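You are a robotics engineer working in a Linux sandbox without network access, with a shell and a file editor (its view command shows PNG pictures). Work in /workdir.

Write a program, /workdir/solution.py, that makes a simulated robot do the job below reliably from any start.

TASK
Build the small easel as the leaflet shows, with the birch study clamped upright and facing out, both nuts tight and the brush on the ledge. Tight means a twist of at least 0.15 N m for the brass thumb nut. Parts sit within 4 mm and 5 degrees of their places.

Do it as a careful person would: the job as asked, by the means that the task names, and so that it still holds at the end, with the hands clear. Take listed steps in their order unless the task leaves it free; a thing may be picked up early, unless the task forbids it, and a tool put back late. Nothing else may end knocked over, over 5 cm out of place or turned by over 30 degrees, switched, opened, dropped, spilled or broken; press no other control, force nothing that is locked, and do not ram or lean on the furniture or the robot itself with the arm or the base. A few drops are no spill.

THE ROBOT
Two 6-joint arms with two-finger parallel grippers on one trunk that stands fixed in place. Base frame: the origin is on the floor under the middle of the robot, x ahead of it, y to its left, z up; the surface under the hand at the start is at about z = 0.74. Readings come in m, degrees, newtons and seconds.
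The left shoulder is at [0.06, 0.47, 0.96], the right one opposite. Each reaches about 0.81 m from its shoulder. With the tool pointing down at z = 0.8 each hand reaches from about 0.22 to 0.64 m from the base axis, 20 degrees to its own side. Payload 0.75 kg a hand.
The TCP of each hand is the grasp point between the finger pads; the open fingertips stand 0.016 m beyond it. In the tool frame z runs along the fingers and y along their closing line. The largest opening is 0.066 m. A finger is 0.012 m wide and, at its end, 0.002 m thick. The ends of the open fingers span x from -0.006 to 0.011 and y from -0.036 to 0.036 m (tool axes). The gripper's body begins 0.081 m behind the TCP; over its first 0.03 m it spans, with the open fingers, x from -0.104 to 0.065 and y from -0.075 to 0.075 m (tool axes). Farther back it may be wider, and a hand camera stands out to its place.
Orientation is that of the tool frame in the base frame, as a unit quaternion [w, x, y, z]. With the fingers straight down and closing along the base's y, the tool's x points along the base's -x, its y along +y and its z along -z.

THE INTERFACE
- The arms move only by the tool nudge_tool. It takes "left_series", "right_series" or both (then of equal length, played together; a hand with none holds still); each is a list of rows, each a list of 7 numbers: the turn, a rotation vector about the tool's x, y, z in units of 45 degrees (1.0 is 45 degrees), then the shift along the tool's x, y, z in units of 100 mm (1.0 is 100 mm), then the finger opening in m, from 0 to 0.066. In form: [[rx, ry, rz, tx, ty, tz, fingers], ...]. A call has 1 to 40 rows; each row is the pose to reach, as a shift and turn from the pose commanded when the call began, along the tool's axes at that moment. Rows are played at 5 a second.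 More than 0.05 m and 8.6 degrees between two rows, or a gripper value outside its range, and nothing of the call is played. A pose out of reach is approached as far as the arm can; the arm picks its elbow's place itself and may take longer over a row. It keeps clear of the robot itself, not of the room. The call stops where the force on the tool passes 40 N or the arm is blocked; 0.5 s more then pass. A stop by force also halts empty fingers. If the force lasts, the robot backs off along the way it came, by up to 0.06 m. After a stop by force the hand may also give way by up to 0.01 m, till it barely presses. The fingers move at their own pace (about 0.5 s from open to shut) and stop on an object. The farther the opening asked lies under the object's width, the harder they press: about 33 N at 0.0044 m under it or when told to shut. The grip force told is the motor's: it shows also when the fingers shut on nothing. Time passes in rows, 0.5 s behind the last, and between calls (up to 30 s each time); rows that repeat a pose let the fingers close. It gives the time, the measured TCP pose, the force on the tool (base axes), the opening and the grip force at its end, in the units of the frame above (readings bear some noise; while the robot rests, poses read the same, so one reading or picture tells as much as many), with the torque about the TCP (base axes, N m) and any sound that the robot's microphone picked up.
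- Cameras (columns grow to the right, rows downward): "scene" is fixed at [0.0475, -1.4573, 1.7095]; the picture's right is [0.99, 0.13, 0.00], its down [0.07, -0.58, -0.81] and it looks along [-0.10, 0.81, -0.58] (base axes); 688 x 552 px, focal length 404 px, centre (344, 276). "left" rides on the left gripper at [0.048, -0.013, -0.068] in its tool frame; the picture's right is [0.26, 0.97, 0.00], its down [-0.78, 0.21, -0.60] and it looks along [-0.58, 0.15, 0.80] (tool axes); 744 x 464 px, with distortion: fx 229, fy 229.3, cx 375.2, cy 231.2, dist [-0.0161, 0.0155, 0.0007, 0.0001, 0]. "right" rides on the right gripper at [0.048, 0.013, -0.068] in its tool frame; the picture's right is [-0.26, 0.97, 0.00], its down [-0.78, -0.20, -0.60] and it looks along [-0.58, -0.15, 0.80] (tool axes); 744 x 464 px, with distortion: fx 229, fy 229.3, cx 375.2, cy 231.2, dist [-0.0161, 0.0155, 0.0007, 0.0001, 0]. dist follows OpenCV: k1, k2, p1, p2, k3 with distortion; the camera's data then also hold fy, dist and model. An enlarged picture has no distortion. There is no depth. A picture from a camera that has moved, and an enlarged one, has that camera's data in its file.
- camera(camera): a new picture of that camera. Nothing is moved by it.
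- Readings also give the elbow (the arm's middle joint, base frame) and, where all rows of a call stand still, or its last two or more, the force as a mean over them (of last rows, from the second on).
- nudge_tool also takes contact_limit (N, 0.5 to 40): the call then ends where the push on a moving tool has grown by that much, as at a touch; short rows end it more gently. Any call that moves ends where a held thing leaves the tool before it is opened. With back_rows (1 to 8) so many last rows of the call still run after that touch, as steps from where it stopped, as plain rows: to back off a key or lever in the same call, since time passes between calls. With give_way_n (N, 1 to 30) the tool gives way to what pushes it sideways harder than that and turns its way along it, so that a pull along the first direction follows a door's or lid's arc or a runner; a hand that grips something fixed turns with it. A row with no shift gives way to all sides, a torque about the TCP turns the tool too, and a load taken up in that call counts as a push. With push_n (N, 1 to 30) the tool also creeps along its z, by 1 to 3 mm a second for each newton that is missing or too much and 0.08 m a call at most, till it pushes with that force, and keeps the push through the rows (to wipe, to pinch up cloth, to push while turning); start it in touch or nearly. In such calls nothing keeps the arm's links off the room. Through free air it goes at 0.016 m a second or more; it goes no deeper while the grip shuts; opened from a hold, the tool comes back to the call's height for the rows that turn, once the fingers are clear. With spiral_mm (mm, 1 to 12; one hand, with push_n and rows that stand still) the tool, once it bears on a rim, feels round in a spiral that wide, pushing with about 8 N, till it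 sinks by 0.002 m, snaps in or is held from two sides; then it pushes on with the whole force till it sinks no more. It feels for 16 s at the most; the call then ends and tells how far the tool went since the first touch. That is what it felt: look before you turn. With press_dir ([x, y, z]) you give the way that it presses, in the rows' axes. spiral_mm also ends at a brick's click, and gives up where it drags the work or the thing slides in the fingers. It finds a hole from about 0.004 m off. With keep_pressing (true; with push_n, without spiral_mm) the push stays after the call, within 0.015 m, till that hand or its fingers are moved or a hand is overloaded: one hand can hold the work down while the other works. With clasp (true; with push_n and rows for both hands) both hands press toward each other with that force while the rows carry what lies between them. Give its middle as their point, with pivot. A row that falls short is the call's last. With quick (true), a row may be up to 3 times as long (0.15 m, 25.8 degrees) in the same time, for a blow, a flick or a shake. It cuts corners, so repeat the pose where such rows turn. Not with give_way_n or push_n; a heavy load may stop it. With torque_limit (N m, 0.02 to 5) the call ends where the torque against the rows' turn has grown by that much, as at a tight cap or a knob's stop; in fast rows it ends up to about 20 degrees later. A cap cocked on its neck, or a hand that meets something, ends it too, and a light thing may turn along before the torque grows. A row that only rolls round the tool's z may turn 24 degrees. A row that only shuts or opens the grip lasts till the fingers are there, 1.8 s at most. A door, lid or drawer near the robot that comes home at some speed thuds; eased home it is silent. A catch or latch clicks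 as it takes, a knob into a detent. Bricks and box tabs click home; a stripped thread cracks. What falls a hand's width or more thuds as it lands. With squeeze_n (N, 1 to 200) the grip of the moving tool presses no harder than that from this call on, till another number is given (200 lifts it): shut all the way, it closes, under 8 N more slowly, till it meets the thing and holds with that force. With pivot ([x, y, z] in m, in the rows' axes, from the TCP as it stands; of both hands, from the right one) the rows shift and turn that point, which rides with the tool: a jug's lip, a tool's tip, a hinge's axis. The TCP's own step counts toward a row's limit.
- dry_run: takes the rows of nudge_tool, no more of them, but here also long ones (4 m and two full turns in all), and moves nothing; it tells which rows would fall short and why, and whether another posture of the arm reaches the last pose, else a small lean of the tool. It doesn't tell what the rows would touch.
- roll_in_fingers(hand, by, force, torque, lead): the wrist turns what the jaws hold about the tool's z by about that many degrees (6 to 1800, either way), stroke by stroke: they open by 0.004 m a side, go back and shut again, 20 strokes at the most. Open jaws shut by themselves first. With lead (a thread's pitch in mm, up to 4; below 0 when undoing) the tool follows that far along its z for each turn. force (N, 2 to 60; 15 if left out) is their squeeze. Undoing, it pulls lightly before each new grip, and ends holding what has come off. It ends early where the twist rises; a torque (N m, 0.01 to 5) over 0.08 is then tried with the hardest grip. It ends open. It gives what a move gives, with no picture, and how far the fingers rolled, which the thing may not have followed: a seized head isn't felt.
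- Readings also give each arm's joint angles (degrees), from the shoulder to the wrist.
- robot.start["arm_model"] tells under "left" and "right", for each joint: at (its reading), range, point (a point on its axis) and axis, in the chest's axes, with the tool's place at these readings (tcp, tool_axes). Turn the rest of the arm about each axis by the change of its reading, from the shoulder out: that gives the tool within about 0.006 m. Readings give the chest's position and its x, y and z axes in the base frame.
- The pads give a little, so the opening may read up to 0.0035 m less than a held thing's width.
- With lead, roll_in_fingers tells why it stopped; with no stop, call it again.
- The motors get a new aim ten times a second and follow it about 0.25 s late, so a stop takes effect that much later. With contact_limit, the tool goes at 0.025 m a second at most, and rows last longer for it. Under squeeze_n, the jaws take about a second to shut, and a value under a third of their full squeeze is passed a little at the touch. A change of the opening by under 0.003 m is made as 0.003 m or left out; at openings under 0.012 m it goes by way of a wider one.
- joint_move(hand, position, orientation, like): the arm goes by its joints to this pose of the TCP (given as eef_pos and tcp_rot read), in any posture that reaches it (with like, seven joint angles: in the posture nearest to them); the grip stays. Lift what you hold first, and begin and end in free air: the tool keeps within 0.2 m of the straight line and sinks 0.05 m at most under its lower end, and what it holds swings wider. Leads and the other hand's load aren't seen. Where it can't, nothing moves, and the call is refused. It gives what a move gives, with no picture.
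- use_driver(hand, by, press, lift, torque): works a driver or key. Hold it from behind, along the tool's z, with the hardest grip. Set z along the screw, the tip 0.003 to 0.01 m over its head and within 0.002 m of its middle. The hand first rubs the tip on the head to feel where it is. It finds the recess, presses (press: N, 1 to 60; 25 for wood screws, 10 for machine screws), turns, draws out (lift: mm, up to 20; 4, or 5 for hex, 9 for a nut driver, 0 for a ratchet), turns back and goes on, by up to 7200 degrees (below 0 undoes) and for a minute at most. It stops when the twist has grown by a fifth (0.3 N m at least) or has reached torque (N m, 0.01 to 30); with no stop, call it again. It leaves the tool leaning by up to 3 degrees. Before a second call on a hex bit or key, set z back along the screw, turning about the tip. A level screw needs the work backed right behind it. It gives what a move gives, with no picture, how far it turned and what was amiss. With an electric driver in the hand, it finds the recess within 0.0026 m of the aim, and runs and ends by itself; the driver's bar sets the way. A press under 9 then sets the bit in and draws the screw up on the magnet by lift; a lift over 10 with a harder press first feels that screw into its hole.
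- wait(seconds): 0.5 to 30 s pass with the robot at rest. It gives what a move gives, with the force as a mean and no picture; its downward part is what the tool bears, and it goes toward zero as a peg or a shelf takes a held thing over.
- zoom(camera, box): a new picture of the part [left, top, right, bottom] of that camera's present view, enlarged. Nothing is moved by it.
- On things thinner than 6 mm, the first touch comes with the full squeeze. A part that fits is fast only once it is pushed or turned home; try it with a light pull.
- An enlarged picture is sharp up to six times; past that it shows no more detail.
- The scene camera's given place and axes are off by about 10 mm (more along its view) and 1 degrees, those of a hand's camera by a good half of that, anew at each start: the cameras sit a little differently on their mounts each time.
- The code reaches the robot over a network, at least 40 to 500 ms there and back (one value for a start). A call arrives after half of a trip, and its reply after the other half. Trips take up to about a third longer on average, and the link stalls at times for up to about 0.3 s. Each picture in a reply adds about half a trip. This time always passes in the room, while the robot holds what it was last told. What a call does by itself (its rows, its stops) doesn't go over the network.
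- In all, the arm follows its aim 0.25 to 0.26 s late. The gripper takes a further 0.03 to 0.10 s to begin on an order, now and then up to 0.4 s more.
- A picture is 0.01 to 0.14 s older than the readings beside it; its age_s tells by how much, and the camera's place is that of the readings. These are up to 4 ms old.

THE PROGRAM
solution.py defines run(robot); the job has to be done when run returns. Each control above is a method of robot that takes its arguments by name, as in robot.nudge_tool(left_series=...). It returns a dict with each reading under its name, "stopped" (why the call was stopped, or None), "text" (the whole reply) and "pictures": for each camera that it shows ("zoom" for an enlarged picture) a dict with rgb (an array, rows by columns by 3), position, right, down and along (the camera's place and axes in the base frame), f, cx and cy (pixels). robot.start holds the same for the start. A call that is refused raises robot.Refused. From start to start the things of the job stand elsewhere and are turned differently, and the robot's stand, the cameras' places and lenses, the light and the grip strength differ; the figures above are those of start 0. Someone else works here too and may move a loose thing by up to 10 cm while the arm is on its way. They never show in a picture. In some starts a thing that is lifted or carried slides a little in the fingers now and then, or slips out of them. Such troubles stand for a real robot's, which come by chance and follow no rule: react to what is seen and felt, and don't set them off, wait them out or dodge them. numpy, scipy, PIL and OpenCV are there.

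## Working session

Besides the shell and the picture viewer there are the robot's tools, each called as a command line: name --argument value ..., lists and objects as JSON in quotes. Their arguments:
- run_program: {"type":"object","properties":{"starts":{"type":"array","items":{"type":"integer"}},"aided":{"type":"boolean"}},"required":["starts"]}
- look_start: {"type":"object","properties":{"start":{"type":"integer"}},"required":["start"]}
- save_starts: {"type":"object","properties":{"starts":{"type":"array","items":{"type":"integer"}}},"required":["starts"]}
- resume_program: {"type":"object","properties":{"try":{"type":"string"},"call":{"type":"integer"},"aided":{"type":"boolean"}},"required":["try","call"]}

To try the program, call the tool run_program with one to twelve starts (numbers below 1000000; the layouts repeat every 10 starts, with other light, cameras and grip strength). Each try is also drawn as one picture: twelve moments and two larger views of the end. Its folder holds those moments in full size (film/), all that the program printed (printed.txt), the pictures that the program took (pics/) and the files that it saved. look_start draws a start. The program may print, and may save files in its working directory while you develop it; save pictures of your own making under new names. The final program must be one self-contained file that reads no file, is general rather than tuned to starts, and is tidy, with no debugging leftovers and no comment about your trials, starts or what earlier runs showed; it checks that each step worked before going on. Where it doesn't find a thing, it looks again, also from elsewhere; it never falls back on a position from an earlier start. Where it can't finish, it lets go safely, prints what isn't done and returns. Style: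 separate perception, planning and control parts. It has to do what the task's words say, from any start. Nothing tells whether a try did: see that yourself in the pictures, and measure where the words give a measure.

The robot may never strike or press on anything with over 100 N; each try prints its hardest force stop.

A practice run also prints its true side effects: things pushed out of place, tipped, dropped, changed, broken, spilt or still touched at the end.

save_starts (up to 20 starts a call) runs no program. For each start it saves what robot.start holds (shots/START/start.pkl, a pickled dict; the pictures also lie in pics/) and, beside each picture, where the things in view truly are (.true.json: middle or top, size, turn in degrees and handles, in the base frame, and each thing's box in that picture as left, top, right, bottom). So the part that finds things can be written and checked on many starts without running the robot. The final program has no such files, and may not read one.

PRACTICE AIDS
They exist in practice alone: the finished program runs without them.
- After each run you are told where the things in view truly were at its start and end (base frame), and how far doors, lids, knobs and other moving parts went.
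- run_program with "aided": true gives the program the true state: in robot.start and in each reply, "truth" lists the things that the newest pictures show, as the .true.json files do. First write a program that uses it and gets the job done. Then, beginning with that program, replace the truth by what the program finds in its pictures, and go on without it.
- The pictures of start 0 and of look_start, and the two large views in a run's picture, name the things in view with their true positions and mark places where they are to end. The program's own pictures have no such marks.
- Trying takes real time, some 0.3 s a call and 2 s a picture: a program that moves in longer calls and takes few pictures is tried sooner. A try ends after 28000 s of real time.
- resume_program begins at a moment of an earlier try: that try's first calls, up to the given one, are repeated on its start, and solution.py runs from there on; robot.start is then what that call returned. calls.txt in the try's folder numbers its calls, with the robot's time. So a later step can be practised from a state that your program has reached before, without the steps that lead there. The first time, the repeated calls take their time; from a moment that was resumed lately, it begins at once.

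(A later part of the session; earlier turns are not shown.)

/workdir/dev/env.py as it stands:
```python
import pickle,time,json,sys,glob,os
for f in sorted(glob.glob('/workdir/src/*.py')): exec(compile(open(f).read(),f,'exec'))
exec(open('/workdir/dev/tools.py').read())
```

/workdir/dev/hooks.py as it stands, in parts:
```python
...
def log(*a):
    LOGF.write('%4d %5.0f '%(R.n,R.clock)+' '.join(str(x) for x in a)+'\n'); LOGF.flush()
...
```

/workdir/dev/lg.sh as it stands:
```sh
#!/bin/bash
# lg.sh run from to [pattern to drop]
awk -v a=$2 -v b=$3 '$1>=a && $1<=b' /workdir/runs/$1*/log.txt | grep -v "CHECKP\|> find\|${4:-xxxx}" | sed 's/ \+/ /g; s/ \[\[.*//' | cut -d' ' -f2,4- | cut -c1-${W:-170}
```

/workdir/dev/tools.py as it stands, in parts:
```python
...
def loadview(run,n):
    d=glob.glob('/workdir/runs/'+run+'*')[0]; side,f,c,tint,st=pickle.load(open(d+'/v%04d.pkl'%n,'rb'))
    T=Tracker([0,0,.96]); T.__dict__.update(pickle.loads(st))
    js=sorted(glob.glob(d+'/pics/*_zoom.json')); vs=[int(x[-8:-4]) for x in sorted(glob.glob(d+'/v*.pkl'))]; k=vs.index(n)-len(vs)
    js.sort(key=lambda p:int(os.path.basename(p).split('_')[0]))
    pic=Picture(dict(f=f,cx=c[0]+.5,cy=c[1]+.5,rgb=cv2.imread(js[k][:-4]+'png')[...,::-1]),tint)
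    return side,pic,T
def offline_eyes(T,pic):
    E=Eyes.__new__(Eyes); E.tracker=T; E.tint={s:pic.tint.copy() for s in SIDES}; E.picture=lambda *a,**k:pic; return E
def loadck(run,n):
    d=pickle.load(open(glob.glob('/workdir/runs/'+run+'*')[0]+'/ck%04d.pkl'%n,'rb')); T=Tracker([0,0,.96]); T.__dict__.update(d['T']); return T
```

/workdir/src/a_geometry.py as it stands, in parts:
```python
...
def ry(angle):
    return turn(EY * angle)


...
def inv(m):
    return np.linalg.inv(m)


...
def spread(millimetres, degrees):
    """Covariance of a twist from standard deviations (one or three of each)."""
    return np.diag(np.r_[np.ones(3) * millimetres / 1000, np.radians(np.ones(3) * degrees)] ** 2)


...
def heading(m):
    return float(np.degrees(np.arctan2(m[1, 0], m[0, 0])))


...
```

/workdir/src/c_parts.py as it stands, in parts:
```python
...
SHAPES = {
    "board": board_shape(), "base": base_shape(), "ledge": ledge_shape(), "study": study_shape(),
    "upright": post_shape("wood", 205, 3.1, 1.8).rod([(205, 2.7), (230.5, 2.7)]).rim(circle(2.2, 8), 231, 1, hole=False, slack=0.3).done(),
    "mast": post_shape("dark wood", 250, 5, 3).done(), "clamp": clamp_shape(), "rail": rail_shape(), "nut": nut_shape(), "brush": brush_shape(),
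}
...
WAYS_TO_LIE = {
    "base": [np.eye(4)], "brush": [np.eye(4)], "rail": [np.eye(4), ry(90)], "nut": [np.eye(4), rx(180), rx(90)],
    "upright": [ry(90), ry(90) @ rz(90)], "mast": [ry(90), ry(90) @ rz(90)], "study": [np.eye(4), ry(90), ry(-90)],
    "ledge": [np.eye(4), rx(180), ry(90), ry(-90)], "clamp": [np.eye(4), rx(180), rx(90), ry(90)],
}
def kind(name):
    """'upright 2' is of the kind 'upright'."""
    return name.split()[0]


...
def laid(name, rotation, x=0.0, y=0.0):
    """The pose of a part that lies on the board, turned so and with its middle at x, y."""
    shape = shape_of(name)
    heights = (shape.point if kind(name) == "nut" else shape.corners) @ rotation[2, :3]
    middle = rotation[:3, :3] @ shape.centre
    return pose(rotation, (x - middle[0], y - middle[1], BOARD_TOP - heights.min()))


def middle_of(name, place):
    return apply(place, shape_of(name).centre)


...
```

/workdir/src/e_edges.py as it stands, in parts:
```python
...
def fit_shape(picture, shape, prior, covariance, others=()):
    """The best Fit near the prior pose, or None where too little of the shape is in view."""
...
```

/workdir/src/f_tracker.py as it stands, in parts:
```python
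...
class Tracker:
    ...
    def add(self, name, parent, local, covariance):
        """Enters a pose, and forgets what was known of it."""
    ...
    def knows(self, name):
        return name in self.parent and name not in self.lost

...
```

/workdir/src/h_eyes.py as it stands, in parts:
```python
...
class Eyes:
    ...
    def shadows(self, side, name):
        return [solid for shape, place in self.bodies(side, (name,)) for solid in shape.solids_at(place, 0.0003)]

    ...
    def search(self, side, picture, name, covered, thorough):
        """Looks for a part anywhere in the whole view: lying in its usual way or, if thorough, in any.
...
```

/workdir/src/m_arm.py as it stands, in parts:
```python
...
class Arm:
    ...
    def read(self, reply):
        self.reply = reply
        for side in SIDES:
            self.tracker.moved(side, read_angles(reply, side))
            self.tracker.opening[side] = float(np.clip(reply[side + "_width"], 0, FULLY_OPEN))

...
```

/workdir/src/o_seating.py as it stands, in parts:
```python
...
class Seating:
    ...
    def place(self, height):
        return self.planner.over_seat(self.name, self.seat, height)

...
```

```bash
cd /workdir; W=130 dev/lg.sh 039_start102 65 99 "move\|grip" | head -40;  W=130 dev/lg.sh 039_start102 759 836 "move\|grip\|> " | head -60
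```

```text
65 see 65 left nut 2 0.78/82
65 PLAN nut 2 [left,pinch[-1.7 -0.6 9.9] z[ 0.8 0.1 -0.6] y[-0.2 1. -0. ],lay 1.9] [ -60. 52. 84. 37. 89. -149.]
65 > lay left nut 2 lay 1.9
65 > park right
69 see 69 left board 0.98/60 nut 2 0.81/32
74 see 74 left nut 2 0.64/81
75 > let_go left
79 see 79 left BAD-nut 2 0.28/140/s0.08
79 > visit nut 2
79 > watch left [0.4 0.2 0.8] [nut 2]
81 see 81 left BAD-nut 2 0.13/136/s0.05
81 > watch right [0.4 0.2 0.8] [nut 2]
83 see 83 right BAD-nut 2 0.18/135/s0.12
83 TROUBLE the nut 2 is not where it was
85 see 85 right base 0.86/48
88 see 88 right base 0.87/292 board 0.84/147/s0.15 study 0.93/223 ledge 0.87/87 upright 1 0.98/89 upright 2 0.97/108 clamp 0.88/44
91 see 90 left base 0.88/280 board 0.95/178 study 0.87/110 ledge 0.70/189 upright 1 0.94/107 upright 2 0.99/106 BAD-nut 1 0.47/12 
91 see 91 left nut 2 0.64/114
91 PLAN nut 2 [left,pinch[0.8 1.3 8. ] z[ 0. 0. -1.] y[ 0.9 -0.5 0. ],lay 0.9] [-42. 27. 112. -0. 40. 70.]
91 > reach_for left nut 2 pinch[0.8 1.3 8. ] z[ 0. 0. -1.] y[ 0.9 -0.5 0. ]
94 see 94 left BAD-nut 2 0.38/91
94 > visit nut 2
94 > watch left [0.4 0.2 0.8] [nut 2]
96 see 96 left BAD-nut 2 0.44/98
96 > watch right [0.4 0.2 0.8] [nut 2]
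98 see 98 right nut 2 0.57/124/s0.22
98 TROUBLE the nut 2 does not show from the hand
99 see 99 left base 0.76/730
99 STEP 3
99 PLAN upright 1 [left,pinch[ 0. 0. 145.] z[1. 0. 0.] y[-0. -1. 0.],seat 0.3] [-63. 51. 72. 95. 62. 59.]
99 > reach_for left upright 1 pinch[ 0. 0. 145.] z[1. 0. 0.] y[-0. -1. 0.]
99 > park right
759 see 759 right nut 2 0.58/59
759 PLAN nut 2 [left,pinch[-0.7 -0.3 10.9] z[-0.5 -0.3 -0.9] y[-0.5 0.9 0. ],lay 0.3] [ -51. 51. 71. -28. 32. -132.]
762 see 762 left base 0.83/54 board 1.00/53 nut 2 0.65/36
764 see 764 left BAD-nut 2 0.54/76
769 see 769 left BAD-nut 2 0.53/78
771 see 771 right nut 2 0.63/124
771 PLAN nut 2 [right,pinch[-0.3 1.5 8. ] z[ 0. -0. -1.] y[1. 0.2 0. ],seat 0.2] [ 14. 15. 83. 3. 93. 141.]
775 see 775 right BAD-nut 2 0.44/122
777 see 777 right BAD-nut 2 0.55/108
779 see 779 left BAD-nut 2 0.53/124
779 TROUBLE the nut 2 is not where it was
780 see 780 left base 0.74/177
784 see 784 right base 0.88/137 board 0.93/191
787 see 786 right base 0.93/129 board 0.96/158 brush 0.82/24
787 see 787 right nut 2 0.65/75
787 PLAN nut 2 [left,pinch[ 1.4 -0.3 11.2] z[ 0.5 -0.1 -0.9] y[-0.2 -1. 0. ],lay 1.2] [ -50. 52. 69. -31. 39. -120.]
791 see 791 left BAD-nut 2 0.41/95/s0.22
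793 see 793 right BAD-nut 2 0.40/131
795 see 795 left BAD-nut 2 0.49/118
795 TROUBLE the nut 2 is not where it was
796 see 796 left base 0.70/32
800 see 799 right base 0.94/108 board 0.93/183 brush 0.87/30
800 see 800 right nut 2 0.69/76
800 PLAN nut 2 [right,pinch[0. 1.5 8. ] z[ 0. -0. -1.] y[1. 0. 0.],seat 0.2] [ 14. 15. 83. 3. 93. 136.]
805 see 805 right BAD-nut 2 0.54/86
807 see 807 right nut 2 0.60/126
807 TROUBLE the nut 2 does not show from the hand
809 see 809 right base 0.61/291
809 PLAN nut 2 [right,pinch[ 1.5 -0.3 8. ] z[ 0. -0. -1.] y[-0.2 -1. 0. ],seat 0.4] [ 14. 15. 83. 3. 93. -139.]
811 see 811 right BAD-nut 2 0.39/106
813 see 813 right nut 2 0.60/86
813 TROUBLE the nut 2 does not show from the hand
815 see 815 right base 0.60/118
815 PLAN nut 2 [right,pinch[ 0.8 -1.3 10.4] z[ 0. -0. -1.] y[-0.9 -0.5 0. ],seat 0.7] [ 14. 15. 82. 3. 93. 136.]
817 see 817 right BAD-nut 2 0.44/112/s0.25
819 see 819 right BAD-nut 2 0.40/106
821 see 821 left BAD-nut 2 0.56/126
821 TROUBLE the nut 2 is not where it was
822 see 822 left base 0.67/278
826 see 825 right base 0.88/73 board 0.99/211 brush 0.81/30
826 see 826 right nut 2 0.66/116
826 PLAN nut 2 [left,pinch[ 0. 2.8 11.9] z[0. 0.6 0.8] y[-1. 0. -0.],hand over 1.4] [ -30. 29. 78. -100. 93. 83.]
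829 see 829 left nut 2 0.68/126
832 see 832 left nut 2 0.62/116
836 see 836 left nut 2 0.60/109
836 PLAN nut 2 [left,pinch[-0.4 2.1 10.6] z[0. 0.6 0.8] y[-1. 0. 0.],hand over 1.3] [ -30. 53. 64. -107. 87. 89.]
```

```bash
cd /workdir; cat dev/v.py; python dev/v.py 039_start102 57 74 79 81 91 98 771 807 826
```

```text
"""v.py run n1 n2 ... -> pics/m.png"""
import sys,glob,cv2,numpy as np
d=glob.glob('/workdir/runs/'+sys.argv[1]+'*')[0]; fs=[]
for a in sys.argv[2:]:
    if '-' in a: lo,hi=map(int,a.split('-')); fs+=[f for f in sorted(glob.glob(d+'/v*.jpg')) if lo<=int(f[-8:-4])<=hi]
    else: fs.append(d+'/v%04d.jpg'%int(a))
ims=[cv2.resize(cv2.imread(f),(744,464)) for f in fs]; n=1 if len(ims)==1 else 2 if len(ims)<=6 else 3 if len(ims)<=12 else 4
while len(ims)%n: ims.append(ims[0]*0)
W=np.vstack([np.hstack(ims[k:k+n]) for k in range(0,len(ims),n)]); s=min(1,1750/W.shape[1])
cv2.imwrite('/workdir/pics/m.png',cv2.resize(W,None,fx=s,fy=s,interpolation=cv2.INTER_AREA)); print(len(fs))[ WARN:0@0.010] global loadsave.cpp:275 findDecoder imread_('/workdir/runs/039_start102/v0057.jpg'): can't open/read file: check file path/integrity
Traceback (most recent call last):
  File "/workdir/dev/v.py", line 7, in <module>
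    ims=[cv2.resize(cv2.imread(f),(744,464)) for f in fs]; n=1 if len(ims)==1 else 2 if len(ims)<=6 else 3 if len(ims)<=12 else 4
         ~~~~~~~~~~^^^^^^^^^^^^^^^^^^^^^^^^^
cv2.error: OpenCV(4.12.0) /io/opencv/modules/imgproc/src/resize.cpp:4208: error: (-215:Assertion failed) !ssize.empty() in function 'resize'
```

View /workdir/pics/m.png

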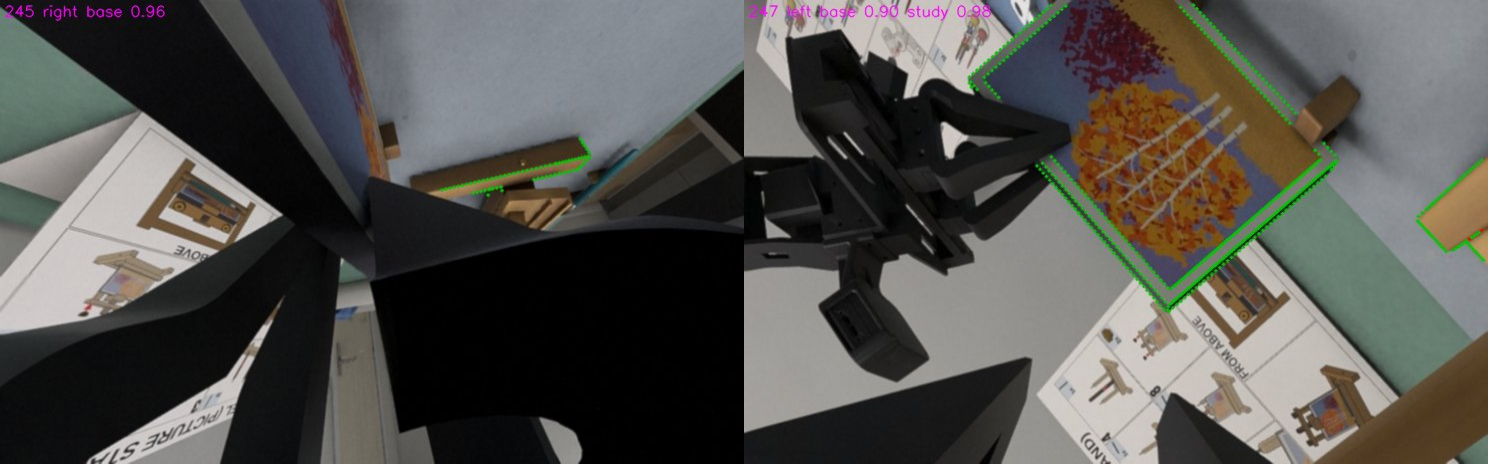

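```bash
cd /workdir; python dev/v.py 039_start102 65 74 79 81 91 98 771 807 826
```

```text
9
```

View /workdir/pics/m.png

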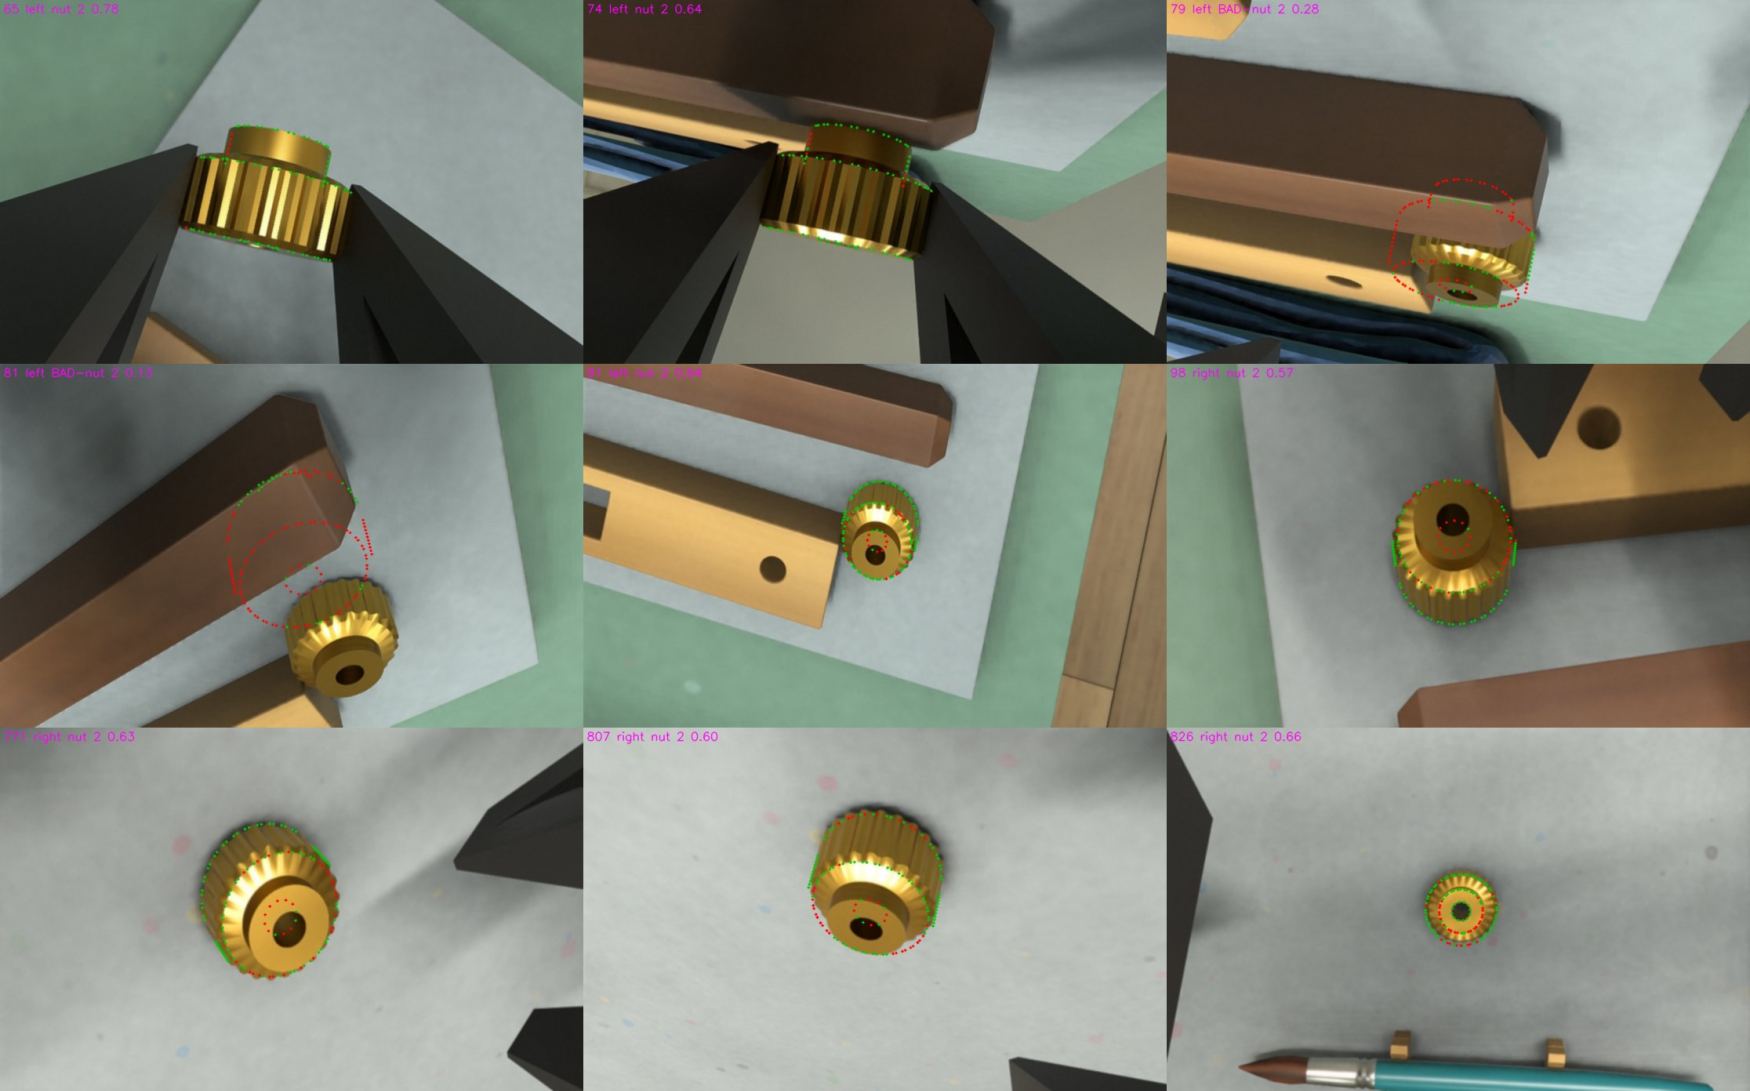

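```bash
cd /workdir; python - <<'EOF'
exec(open('/workdir/dev/env.py').read())
np.set_printoptions(precision=3,suppress=True,linewidth=200)
for n in (27,65,91,99,128,141,158,281,287):
    try: T=loadck('039_start102',n)
    except Exception as e: print(n,'none'); continue
    print(n,{k:(middle_of(k,T.place(k))[:2],round(heading(T.place(k)@(ry(-90) if kind(k) in('mast','upright') else np.eye(4))))) for k in ('mast','rail','upright 2','nut 2') if T.knows(k)})
EOF
cat src/g_finder.py | sed -n 1,108p | grep -n "def leaning_nuts" -A 14; grep "see .*nut 2" runs/039_start102/log.txt | awk '$1>836' | grep -o "nut 2 [0-9.]*" | cut -d' ' -f3 | tr '\n' ' '; W=200 dev/lg.sh 039_start102 0 30 "move\|grip\|> " | grep mast | cut -c1-200
```

```text
27 {'mast': (array([0.516, 0.218]), 2), 'rail': (array([0.459, 0.272]), 90), 'upright 2': (array([0.475, 0.11 ]), -1), 'nut 2': (array([0.67 , 0.252]), -33)}
65 {'mast': (array([0.516, 0.218]), 2), 'rail': (array([0.459, 0.271]), 90), 'upright 2': (array([0.475, 0.11 ]), -1), 'nut 2': (array([0.583, 0.278]), 102)}
91 none
99 {'mast': (array([0.514, 0.219]), 2), 'rail': (array([0.457, 0.272]), 90), 'upright 2': (array([0.475, 0.111]), -1), 'nut 2': (array([0.355, 0.252]), 6)}
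128 {'mast': (array([0.514, 0.219]), 2), 'rail': (array([0.458, 0.272]), 90), 'upright 2': (array([0.475, 0.112]), -1), 'nut 2': (array([0.355, 0.253]), 6)}
141 {'mast': (array([0.514, 0.219]), 2), 'rail': (array([0.458, 0.272]), 90), 'upright 2': (array([0.476, 0.111]), -1), 'nut 2': (array([0.355, 0.253]), 6)}
158 none
281 {'mast': (array([0.514, 0.219]), 2), 'rail': (array([0.458, 0.273]), 90), 'upright 2': (array([ 0.505, -0.13 ]), 0), 'nut 2': (array([0.355, 0.253]), 6)}
287 {'mast': (array([0.514, 0.219]), 2), 'rail': (array([0.458, 0.273]), 90), 'upright 2': (array([ 0.506, -0.13 ]), 0), 'nut 2': (array([0.355, 0.253]), 6)}
93:def leaning_nuts(place):
94-    """A nut that rolled off the board's edge may lean any way."""
95-    middle = middle_of("nut", place)
96-    turns = [rz(yaw) @ ry(tilt) for tilt in (30, 55, 80, 105, 130) for yaw in range(0, 360, 30)] + [rx(180)]
97-    return [pose(rotation, middle - 0.003 * EZ) @ shift(*-SHAPES["nut"].centre) for rotation in turns]
98-
99-
100-def flat_near(name, place):
101-    """The nearest pose in which the part lies flat on the board."""
102-    up = place[2, :3]
103-    on_rim = kind(name) == "nut" and abs(up[2]) < 0.7
104-    axis = place[:3, :3] @ unit(up * ((1, 1, 0) if on_rim else np.abs(up) == np.abs(up).max()))
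105-    level = turn(unit(np.cross(axis, EZ)) * angle_between(axis, EZ)) @ place
106-    return laid(name, level, *middle_of(name, place)[:2])
107-
0.57 0.91 0.89 0.84 0.87 0.72 0.65 0.74 0.76 0.74 0.55 0.74 0.64 0.73 0.67 0.74 0.66 0.74 0.61 0.75 0.63 0.74 0.94 0.76 0.90 0.78 0.72 0.80 0.79 0.77 0.78 0.82 0.81 0.80 0.78 0.79 0.69 25 see 24 left mast 0.76/412/s0.00
```

```bash
cd /workdir; python dev/v.py 039_start102 23 24; sed -n 120,222p src/e_edges.py; sed -n 1,92p src/g_finder.py
```

```text
2
        elif material != "any":
            beyond = 0.1 if material == "board" else 0.55
            score *= inside * np.where(self.against_air[:, None], 1 - (1 - beyond) * outside, 0.4 + 0.6 * outside)
        if material not in ("finger", "any", "teal"):
            score *= 1 - 0.7 * picture.looks_like("robot", outer)
        fine = 0.5 * (before - after) / np.minimum(before - 2 * here + after, -1e-6)
        best = np.argsort(-score, axis=1)[:, :keep]
        self.offset = np.take_along_axis(offsets[4:-4] + np.clip(fine, -0.5, 0.5), best, axis=1)
        self.score = np.take_along_axis(score, best, axis=1)
        return self

    def match(self, twist, tolerance):
        """For each point the nearest step's offset, and how well it agrees."""
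        miss = self.offset - (self.jacobian @ twist)[:, None]
        width = np.hypot(tolerance, self.scale * self.shape.slack[self.index])[:, None]
        agree = self.score * np.exp(-0.5 * (miss / width) ** 2)
        best = agree.argmax(axis=1)[:, None]
        return np.take_along_axis(self.offset, best, axis=1)[:, 0], np.take_along_axis(agree, best, axis=1)[:, 0]

    def weights(self, agree):
        """Inverse variances; the points of one edge share its error."""
        count = np.bincount(self.edge, agree)[self.edge]
        shared = 0.25 ** 2 + (self.scale * self.shape.slack[self.index]) ** 2
        return agree / (0.5 ** 2 + count * shared)

    def guesses(self, root, reach, rng):
        """Twists that explain the steps well, drawn from the covariance root @ root.T."""
        basis, grid = self.jacobian @ root, np.arange(-reach, reach + 1)
        rows = np.arange(len(self))[:: max(1, len(self) // 160)]
        basis, miss = basis[rows], self.offset[rows, :, None] - grid
        width = max(1.5, reach / 8)
        trials = rng.normal(size=(2500, 6)) * 1.2
        trials[0] = 0
        curvature = basis.T @ basis / len(rows)
        while True:
            table = (self.score[rows, :, None] * np.exp(-0.5 * (miss / width) ** 2)).max(axis=1)
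            table[:, [0, -1]] = 0
            at = np.clip(np.rint(trials @ basis.T), -reach, reach).astype(int) + reach
            value = table[np.arange(len(rows)), at].mean(axis=1) - 0.004 * (trials ** 2).sum(axis=1)
            order = np.argsort(-value)[:300]
            moves, leaders = trials[order] @ basis.T, []
            free = np.ones(len(order), bool)
            while free.any() and len(leaders) < 12:
                first = np.flatnonzero(free)[0]
                leaders.append(trials[order[first]])
                free &= np.sqrt(((moves - moves[first]) ** 2).mean(axis=1)) > 1.5 * width
            if width <= 1.5:
                return [root @ leader for leader in leaders[:3]]
            step = np.linalg.cholesky(np.linalg.inv(np.eye(6) * 2 + curvature * 4 / width ** 2))
            noise = rng.normal(size=(len(leaders), 150, 6)) @ step.T
            noise[:, 0] = 0
            trials = (np.array(leaders)[:, None] + noise).reshape(-1, 6)
            width = max(1.5, width * 0.65)


class Fit:
    """A shape's pose in a camera's axes, as the edges and a prior guess give it. quality is the share of the edges
    that were found, and support that share for the way of moving that they confirm least."""

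    def __init__(self, picture, shape, prior, covariance, others, start, tolerances):
        self.place, self.quality, self.support, self.count, self.value = start, 0.0, 0.0, 0, -1.0
        stiffness = np.linalg.inv(covariance)
        for tolerance in tolerances:
            self.outline = outline = Outline(picture, shape, self.place, others)
            self.count = len(outline)
            if self.count < 6:
                return
            outline.search(int(3 + 2 * tolerance))
            back, twist = to_twist(inv(self.place) @ prior), np.zeros(6)
            for _ in range(4):
                offset, agree = outline.match(twist, tolerance)
                weighted = outline.jacobian.T * outline.weights(agree)
                self.information, pull = weighted @ outline.jacobian, weighted @ offset
                twist = np.linalg.solve(self.information + stiffness, pull + stiffness @ back)
            self.place = self.place @ from_twist(twist)
            self.pull = pull - self.information @ twist
        self.agree = np.minimum(1.25 * outline.match(twist, 1.0)[1], 1)
        self.quality = float(np.average(self.agree, weights=np.bincount(outline.edge)[outline.edge] ** -0.4))
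        self.value = self.quality - 0.003 * float((twist - back) @ stiffness @ (twist - back))
        weighted, floor = outline.jacobian.T * outline.weights(np.ones(self.count)), np.linalg.inv(shape.spread(1.5, 2))
        borne = (weighted * self.agree) @ outline.jacobian
        self.support = float(np.linalg.eigvals(np.linalg.solve(weighted @ outline.jacobian + floor, borne + floor)).real.min())


def fit_shape(picture, shape, prior, covariance, others=()):
    """The best Fit near the prior pose, or None where too little of the shape is in view."""
    outline = Outline(picture, shape, prior, others)
    if len(outline) < 8:
        return None
    covariance = covariance + spread(0.02, 0.005)
    root = np.linalg.cholesky(covariance)
    doubt = float(np.percentile(np.linalg.norm(outline.jacobian @ root, axis=1), 80))
    if doubt < 1.2:
        fits = [Fit(picture, shape, prior, covariance, others, prior, (1.8, 0.9))]
    else:
        reach = int(min(3 * doubt + 4, 70))
        twists = outline.search(reach, keep=6).guesses(root, reach, np.random.default_rng(0))
        steps = (4.0, 2.5, 1.5, 0.9) if doubt > 5 else (2.5, 1.5, 0.9)
        fits = [Fit(picture, shape, prior, covariance, others, prior @ from_twist(t), steps) for t in twists]
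    best = max(fits, key=lambda fit: fit.value * min(1.0, fit.count / (0.7 * len(outline))))
    return best if best.count >= 6 else None


# ============================================================================
# PERCEPTION 3: searching a picture for a part that lies about
# ============================================================================

CELL = 0.0025
Zone = collections.namedtuple("Zone", "corner mask")


def silhouette(picture, solids, stride=4):
    """The pixels behind which one of some solids (camera axes) lies."""
    columns, rows = (np.arange(0, size, stride) + (stride - 1) / 2 for size in picture.size)
    rays = (np.stack(np.meshgrid(columns, rows), axis=-1).reshape(-1, 2) - picture.centre) / picture.f
    mask = hidden(np.c_[rays, np.ones(len(rays))], solids).reshape(len(rows), -1).astype(np.uint8)
    mask = cv2.resize(cv2.dilate(mask, np.ones((3, 3), np.uint8)), None, fx=stride, fy=stride, interpolation=cv2.INTER_NEAREST)
    return mask[:picture.size[1], :picture.size[0]].astype(bool)


def evidence_of(picture, name, explained):
    """How far each pixel speaks for the part's colour. Hidden and explained pixels say little."""
    material = shape_of(name).material
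    if material == "any":
        value = 1 - picture.looks_like("board", picture.rgb)
    else:
        value = picture.looks_like(material, picture.rgb)
    if material not in ("any", "teal"):
        warmth, greenness = picture.hues(picture.rgb)
        light = ramp(greenness / np.maximum(warmth, 0.1), -0.08, 0.06)
        value = value * (1 - 0.7 * light if material == "dark wood" else 0.3 + 0.7 * light)
    value = np.maximum(value, 0.3 * picture.looks_like("robot", picture.rgb))
    return np.where(explained, 0.15, value).astype(np.float32)


def from_above(picture, camera, image, zone, height):
    """An image as it would lie on a level plane over a zone: rows run along y and columns along x."""
    to_camera, size = inv(camera) @ shift(*zone.corner, height), zone.mask.shape[::-1]
    lens = np.array([[picture.f, 0, picture.centre[0]], [0, picture.f, picture.centre[1]], [0, 0, 1]])
    mapping = lens @ to_camera[:3, [0, 1, 3]] @ np.diag([CELL, CELL, 1])
    image = cv2.GaussianBlur(image, (0, 0), max(0.5, 0.4 * CELL * picture.f / abs(camera[2, 3] - height)))
    plane = cv2.warpPerspective(image, mapping, size, flags=cv2.INTER_LINEAR | cv2.WARP_INVERSE_MAP, borderValue=0.15)
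    columns, rows = np.meshgrid(*map(np.arange, size))
    seen = (mapping[2, 0] * columns + mapping[2, 1] * rows + mapping[2, 2] > 0.02) & zone.mask
    return np.where(seen, plane, 0.15).astype(np.float32)


@functools.lru_cache(maxsize=None)
def footprint(part, way, yaw):
    """A template that rewards the footprint of a lying part and punishes a band round it."""
    shape, fine = SHAPES[part], 3
    half = int(np.linalg.norm(shape.size) / 2 / CELL) + 6
    inside = np.zeros((fine * (2 * half + 1),) * 2, np.uint8)
    if part == "nut":
        cv2.circle(inside, (len(inside) // 2,) * 2, int(0.45 * shape.size[0] / CELL * fine), 1, -1)
    else:
        coloured = shape.corners[:-1] if part == "brush" else shape.corners
        for corners in apply(laid(part, rz(yaw) @ WAYS_TO_LIE[part][way]), coloured):
            cv2.fillConvexPoly(inside, cv2.convexHull(np.rint(corners[:, :2] / CELL * fine + len(inside) // 2).astype(np.int32)), 1)
    away = cv2.distanceTransform(1 - inside, cv2.DIST_L2, 3) * CELL / fine
    band = (away > 0.004) & (away < 0.011)
    template = (inside / inside.sum() - 0.7 * band / band.sum()).astype(np.float32)
    return cv2.resize(template, (2 * half + 1,) * 2, interpolation=cv2.INTER_AREA) * fine ** 2


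def candidates(picture, camera, name, explained, ways, zone):
    """Poses in the room at which the part may lie, in one of its first few ways. The best come first."""
    part, evidence, found = kind(name), evidence_of(picture, name, explained), []
    count = 1 if part == "nut" else 4 * int(max(9, 90 * SHAPES[part].size.max()))
    for number, way in enumerate(WAYS_TO_LIE[part][:ways]):
        raised = 0.006 * (part == "brush")
        height = 2 * (middle_of(part, laid(part, way))[2] - BOARD_TOP)
        low, high = (from_above(picture, camera, evidence, zone, BOARD_TOP + raised + share * height) for share in (0.2, 0.6))
        plane, peaks = np.minimum(low, high), []
        for yaw in np.arange(count) * 360 / count:
            score = cv2.filter2D(plane, -1, footprint(part, number, yaw), borderType=cv2.BORDER_CONSTANT)
            for _ in range(3):
                _, best, _, cell = cv2.minMaxLoc(score)
                peaks.append((best, yaw, zone.corner + CELL * np.array(cell)))
                cv2.circle(score, cell, 10, 0, -1)
        kept = []
        for best, yaw, spot in sorted(peaks, key=lambda peak: -peak[0]):
            if best > 0.42 and all(np.linalg.norm(spot - other) > 0.04 or abs(wrap(yaw - turned)) > 50 for _, turned, other in kept):
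                kept.append((best, yaw, spot))
        found += [(best, shift(z=raised) @ laid(part, rz(yaw) @ way, *spot)) for best, yaw, spot in kept]
    return [place for _, place in sorted(found, key=lambda entry: -entry[0])]


def zone_over(board, margin):
    """The search cells on a board's pose and up to margin round it."""
    half = np.abs(board[:2, :2]) @ (BOARD_HALF + margin)
    cells = np.stack(np.meshgrid(*(np.arange(-size, size, CELL) for size in half)), axis=-1)
    return Zone(board[:2, 3] - half, np.all(np.abs(cells @ board[:2, :2]) < BOARD_HALF + margin, axis=-1))
```

View /workdir/pics/m.png

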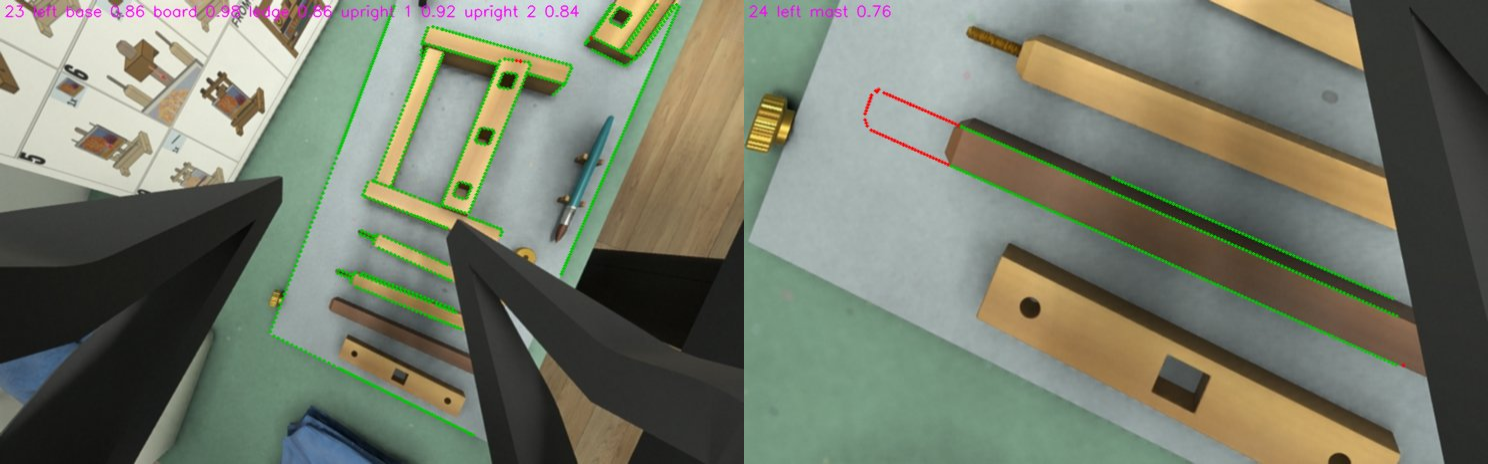

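```bash
cd /workdir; python - <<'EOF'
import glob,re,collections
C=collections.defaultdict(list)
for d in sorted(glob.glob('runs/03[0-9]_start*')):
    seen=set()
    for l in open(d+'/log.txt'):
        if 'STEP 1' in l: break
        m=re.search(r'see (\d+) \w+ (.*)',l)
        if not m: continue
        for nm,q,c,s in re.findall(r'((?:BAD-)?[a-z]+(?: \d(?![.\d]))?) ([\d.]+)/(\d+)(?:/s([\d.]+))?',m.group(2)):
            if nm not in seen and not nm.startswith('BAD'):
                seen.add(nm); C[nm.split()[0]].append((float(q),float(s) if s else 1,d[5:8]+'_'+d.split('start')[1],m.group(1)))
for k,v in C.items():
    print(k,len(v),'q min',sorted(x[0] for x in v)[:5],'low support',[x for x in v if x[1]<.25])
EOF
W=130 dev/lg.sh 039_start102 128 158 "move\|> " | head -30; W=130 dev/lg.sh 039_start102 281 300 "move\|> " | head -30
```

```text
left 74 q min [0.89, 0.93, 0.94, 0.95, 0.95] low support []
right 74 q min [0.88, 0.89, 0.89, 0.89, 0.89] low support []
base 75 q min [0.8, 0.82, 0.84, 0.84, 0.84] low support []
board 74 q min [0.57, 0.57, 0.59, 0.59, 0.62] low support [(0.62, 0.01, '030_34', '14'), (0.59, 0.15, '030_36', '15'), (0.66, 0.03, '030_38', '12'), (0.75, 0.16, '031_41', '14'), (0.82, 0.01, '031_43', '12'), (0.59, 0.06, '031_44', '13'), (0.66, 0.09, '032_59', '13'), (0.71, 0.16, '033_64', '17'), (0.78, 0.02, '034_71', '13'), (0.71, 0.22, '034_74', '16'), (0.78, 0.06, '034_79', '13'), (0.68, 0.01, '036_81', '14'), (0.57, 0.16, '036_84', '16'), (0.66, 0.14, '036_86', '15'), (0.7, 0.12, '036_88', '13'), (0.77, 0.02, '039_101', '12'), (0.7, 0.04, '039_102', '13'), (0.82, 0.17, '039_103', '12'), (0.57, 0.07, '039_108', '13'), (0.65, 0.09, '039_116', '12')]
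ledge 75 q min [0.67, 0.77, 0.79, 0.79, 0.79] low support []
upright 148 q min [0.94, 0.96, 0.96, 0.97, 0.97] low support []
clamp 74 q min [0.76, 0.76, 0.76, 0.76, 0.77] low support []
nut 148 q min [0.63, 0.63, 0.63, 0.63, 0.63] low support [(0.74, 0.24, '032_54', '21')]
mast 74 q min [0.73, 0.74, 0.76, 0.76, 0.76] low support [(0.74, 0.02, '031_42', '25'), (0.77, 0.02, '031_44', '24'), (0.76, 0.0, '031_45', '25'), (0.76, 0.01, '034_72', '24'), (0.73, 0.01, '036_80', '24'), (0.76, 0.0, '039_102', '24')]
rail 74 q min [0.84, 0.84, 0.88, 0.89, 0.89] low support []
brush 74 q min [0.84, 0.9, 0.94, 0.94, 0.95] low support []
study 75 q min [0.9, 0.9, 0.91, 0.91, 0.91] low support []
128 see 128 right base 0.82/508 upright 1 0.72/96
128 = upright 1 [ 0.1 -0.4 0.2] [-0.2 1. 0.3]
128 STEP 4
128 PLAN upright 2 [left,pinch[ 0. 0. 105.] z[1. 0. 0.] y[-0. -1. 0.],hand over 0.7] [-69. 44. 83. 111. 75. 84.]
131 see 131 left base 0.97/330 upright 2 0.99/200
133 see 133 left base 0.92/284 upright 2 1.00/192
135 see 135 left base 0.81/195 BAD-upright 2 0.00/172/s0.01
140 TROUBLE the fingers did not close on the upright 2
141 see 141 left base 0.94/449
141 PLAN upright 2 [left,pinch[ 0. 0. 65.] z[1. 0. 0.] y[0. 1. 0.],hand over 1.0] [-28. 45. 56. -86. 72. 141.]
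144 see 144 left base 0.66/116 BAD-upright 2 0.00/203/s0.00
146 see 146 left base 0.89/255 BAD-upright 2 0.00/446/s0.00
148 see 148 right base 0.83/307 BAD-upright 2 0.02/229/s0.00
148 TROUBLE the upright 2 is not where it was
149 see 149 left base 0.86/570
153 see 152 right base 0.86/280 board 0.94/176 study 0.91/170 ledge 0.67/196 clamp 0.86/44 nut 1 0.74/12 mast 0.83/71/s0.13 rail 0
155 see 155 right base 0.69/136 board 0.94/162 study 0.91/116 ledge 0.65/199 clamp 0.56/33 rail 0.78/18 brush 1.00/24 nut 2 0.58/1
158 see 157 left base 0.91/129 board 0.96/193 study 0.94/168 clamp 0.83/42 nut 1 0.77/14 mast 0.61/75/s0.08 rail 0.80/98 BAD-nut 2
158 see 158 left upright 2 0.84/158
158 PLAN upright 2 [left,pinch[ 0. 0. 45.] z[0.9 0. 0.5] y[0. 1. 0.],hand over 1.5] [-41. 34. 44. -19. 59. 66.]
281 see 281 right base 1.00/17
281 = ledge [ 0.1 -0.8 0.5] [ 0. 0. -0.3]
281 = upright 1 [-0.2 -0.1 0.9] [0.2 1.5 0.6]
281 = upright 2 [0.7 0.4 1.7] [-0.3 -1.6 -0.4]
281 STEP 6
281 PLAN mast [left,pinch[ 0. 0. 145.] z[1. 0. 0.] y[0. 1. 0.],seat 1.0] [ -66. 65. 41. 85. 65. -103.]
284 see 284 left BAD-mast 0.71/189/s0.00
286 see 286 left base 0.95/110 mast 0.92/191
286 TROUBLE the mast does not show from the hand
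287 see 287 left base 0.91/122
287 PLAN mast [left,pinch[ 0. 0. 165.] z[1. 0. 0.] y[-0. -1. 0.],seat 1.5] [-66. 65. 39. 84. 65. 79.]
289 see 289 left base 0.76/151 mast 0.73/201
291 see 291 left base 0.57/64 mast 0.75/187
295 see 295 left base 0.84/207 mast 0.72/150
295 PLAN mast [left,pinch[ 0.9 0. 165. ] z[ 1. 0. -0.] y[ 0. -1. 0.],seat 0.9] [-66. 65. 39. 84. 65. 79.]
298 see 298 left base 0.80/15 BAD-ledge 0.56/117 mast 0.67/194
299 see 299 right base 0.97/261 ledge 0.69/533 mast 0.58/77/s0.12
299 * mast offs [-47.3 -5.3 65. ] turn [-0.2 14.4 1.1] doubt 0.70 pinch [ 1.4 -0.3 172.1] z [55.6 -1.4 13.9]
```

```bash
cd /workdir; cat dev/tools.py | head -60; cat > dev/t65.py <<'EOF'
exec(open('/workdir/dev/env.py').read()); import re
# hub down against hub up, in the views in which a nut was identified
def both(run,n,name,after):
    side,pic,T=loadview(run,n); _,_,T2=loadview(run,after); E=offline_eyes(T,pic)
    if not T2.knows(name): return
    mid=middle_of(name,T2.place(name)); out=[]
    if abs(T2.place(name)[2,2])<.9: return
    for way in WAYS_TO_LIE['nut'][:2]:
        f=fit_shape(pic,SHAPES['nut'],inv(T.place(side+' camera'))@laid(name,way,*mid[:2]),SHAPES['nut'].spread(3.5,8),E.shadows(side,name)); out.append(f.quality if f else 0)
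    return out
print('hub up',[np.round(both('039_start102',n,'nut 2',a),2).tolist() for n,a in((91,94),(787,791),(800,805),(826,829),(771,775),(807,809),(98,99),(813,815))])
res=[]
for d in sorted(glob.glob('runs/03[69]_start*')):
    seen=set(); V=sorted(int(f[-8:-4]) for f in glob.glob(d+'/v*.pkl'))
    for l in open(d+'/log.txt'):
        if 'STEP 1' in l: break
        m=re.search(r'see (\d+) \w+ (nut \d) [\d.]+/\d+$',l.strip())
        if m and m.group(2) not in seen:
            seen.add(m.group(2)); n=int(m.group(1)); r=both(d[5:],n,m.group(2),V[V.index(n)+1])
            if r: res.append(np.round(r,2).tolist())
print('hub down',sorted(res,key=lambda r:r[0]-r[1]))
EOF
python dev/t65.py
```

```text
np.set_printoptions(precision=2,suppress=True,linewidth=170)
U=np.array([1e3,1e3,1e3,57.3,57.3,57.3])
def overlay(pic,items,name=None):
    im=np.clip(pic.rgb,0,255).astype(np.uint8)
    for o,ag in items:
        for k,u in enumerate(o.pixels):
            c=(0,0,255) if ag is None else ((0,200,0) if ag[k]>.3 else (255,0,0))
            cv2.circle(im,tuple(int(v) for v in np.rint(u*8)),8,c,-1,cv2.LINE_AA,3)
    if name: cv2.putText(im,name,(5,18),0,.55,(255,0,255),2)
    return im
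def sheet(ims,fn,n=3,scale=1):
    while len(ims)%n: ims=ims+[ims[0]*0]
    h=max(i.shape[0] for i in ims); w=max(i.shape[1] for i in ims)
    ims=[np.pad(i,((0,h-i.shape[0]),(0,w-i.shape[1]),(0,0))) for i in ims]
    W=np.vstack([np.hstack(ims[k:k+n]) for k in range(0,len(ims),n)])
    cv2.imwrite(fn,cv2.resize(W,None,fx=scale,fy=scale,interpolation=cv2.INTER_AREA)[...,::-1])
def campose(p):
    u,_,v=np.linalg.svd(np.c_[p['right'],p['down'],p['along']]); return pose(u@v,p['position'])
def drawblocks(im,pic,poses,halves,col=(255,255,0)):
    S=np.array(list(itertools.product((-1,1),repeat=3)))
    for M,h in zip(poses,halves):
        P=apply(M,S*h); u=pic.project(P)
        for a in range(8):
            for b in (1,2,4):
                if a<a^b and P[a,2]>.01 and P[a^b,2]>.01: cv2.line(im,tuple(int(v) for v in u[a]),tuple(int(v) for v in u[a^b]),col,1,cv2.LINE_AA)
def logpics(run,tag): return [e for e in pickle.load(open(f'/workdir/runs/{run}/log.pkl','rb')) if e[0]=='pic' and e[2] in tag]
def loadview(run,n):
    d=glob.glob('/workdir/runs/'+run+'*')[0]; side,f,c,tint,st=pickle.load(open(d+'/v%04d.pkl'%n,'rb'))
    T=Tracker([0,0,.96]); T.__dict__.update(pickle.loads(st))
    js=sorted(glob.glob(d+'/pics/*_zoom.json')); vs=[int(x[-8:-4]) for x in sorted(glob.glob(d+'/v*.pkl'))]; k=vs.index(n)-len(vs)
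    js.sort(key=lambda p:int(os.path.basename(p).split('_')[0]))
    pic=Picture(dict(f=f,cx=c[0]+.5,cy=c[1]+.5,rgb=cv2.imread(js[k][:-4]+'png')[...,::-1]),tint)
    return side,pic,T
def offline_eyes(T,pic):
    E=Eyes.__new__(Eyes); E.tracker=T; E.tint={s:pic.tint.copy() for s in SIDES}; E.picture=lambda *a,**k:pic; return E
def loadck(run,n):
    d=pickle.load(open(glob.glob('/workdir/runs/'+run+'*')[0]+'/ck%04d.pkl'%n,'rb')); T=Tracker([0,0,.96]); T.__dict__.update(d['T']); return TTraceback (most recent call last):
  File "/workdir/dev/t65.py", line 11, in <module>
    print('hub up',[np.round(both('039_start102',n,'nut 2',a),2).tolist() for n,a in((91,94),(787,791),(800,805),(826,829),(771,775),(807,809),(98,99),(813,815))])
                    ~~~~~~~~^^^^^^^^^^^^^^^^^^^^^^^^^^^^^^^^^^^^
    return _wrapfunc(a, 'round', decimals=decimals, out=out)
    return _wrapit(obj, method, *args, **kwds)
    result = getattr(arr, method)(*args, **kwds)
TypeError: unsupported operand type(s) for *: 'NoneType' and 'float'
```

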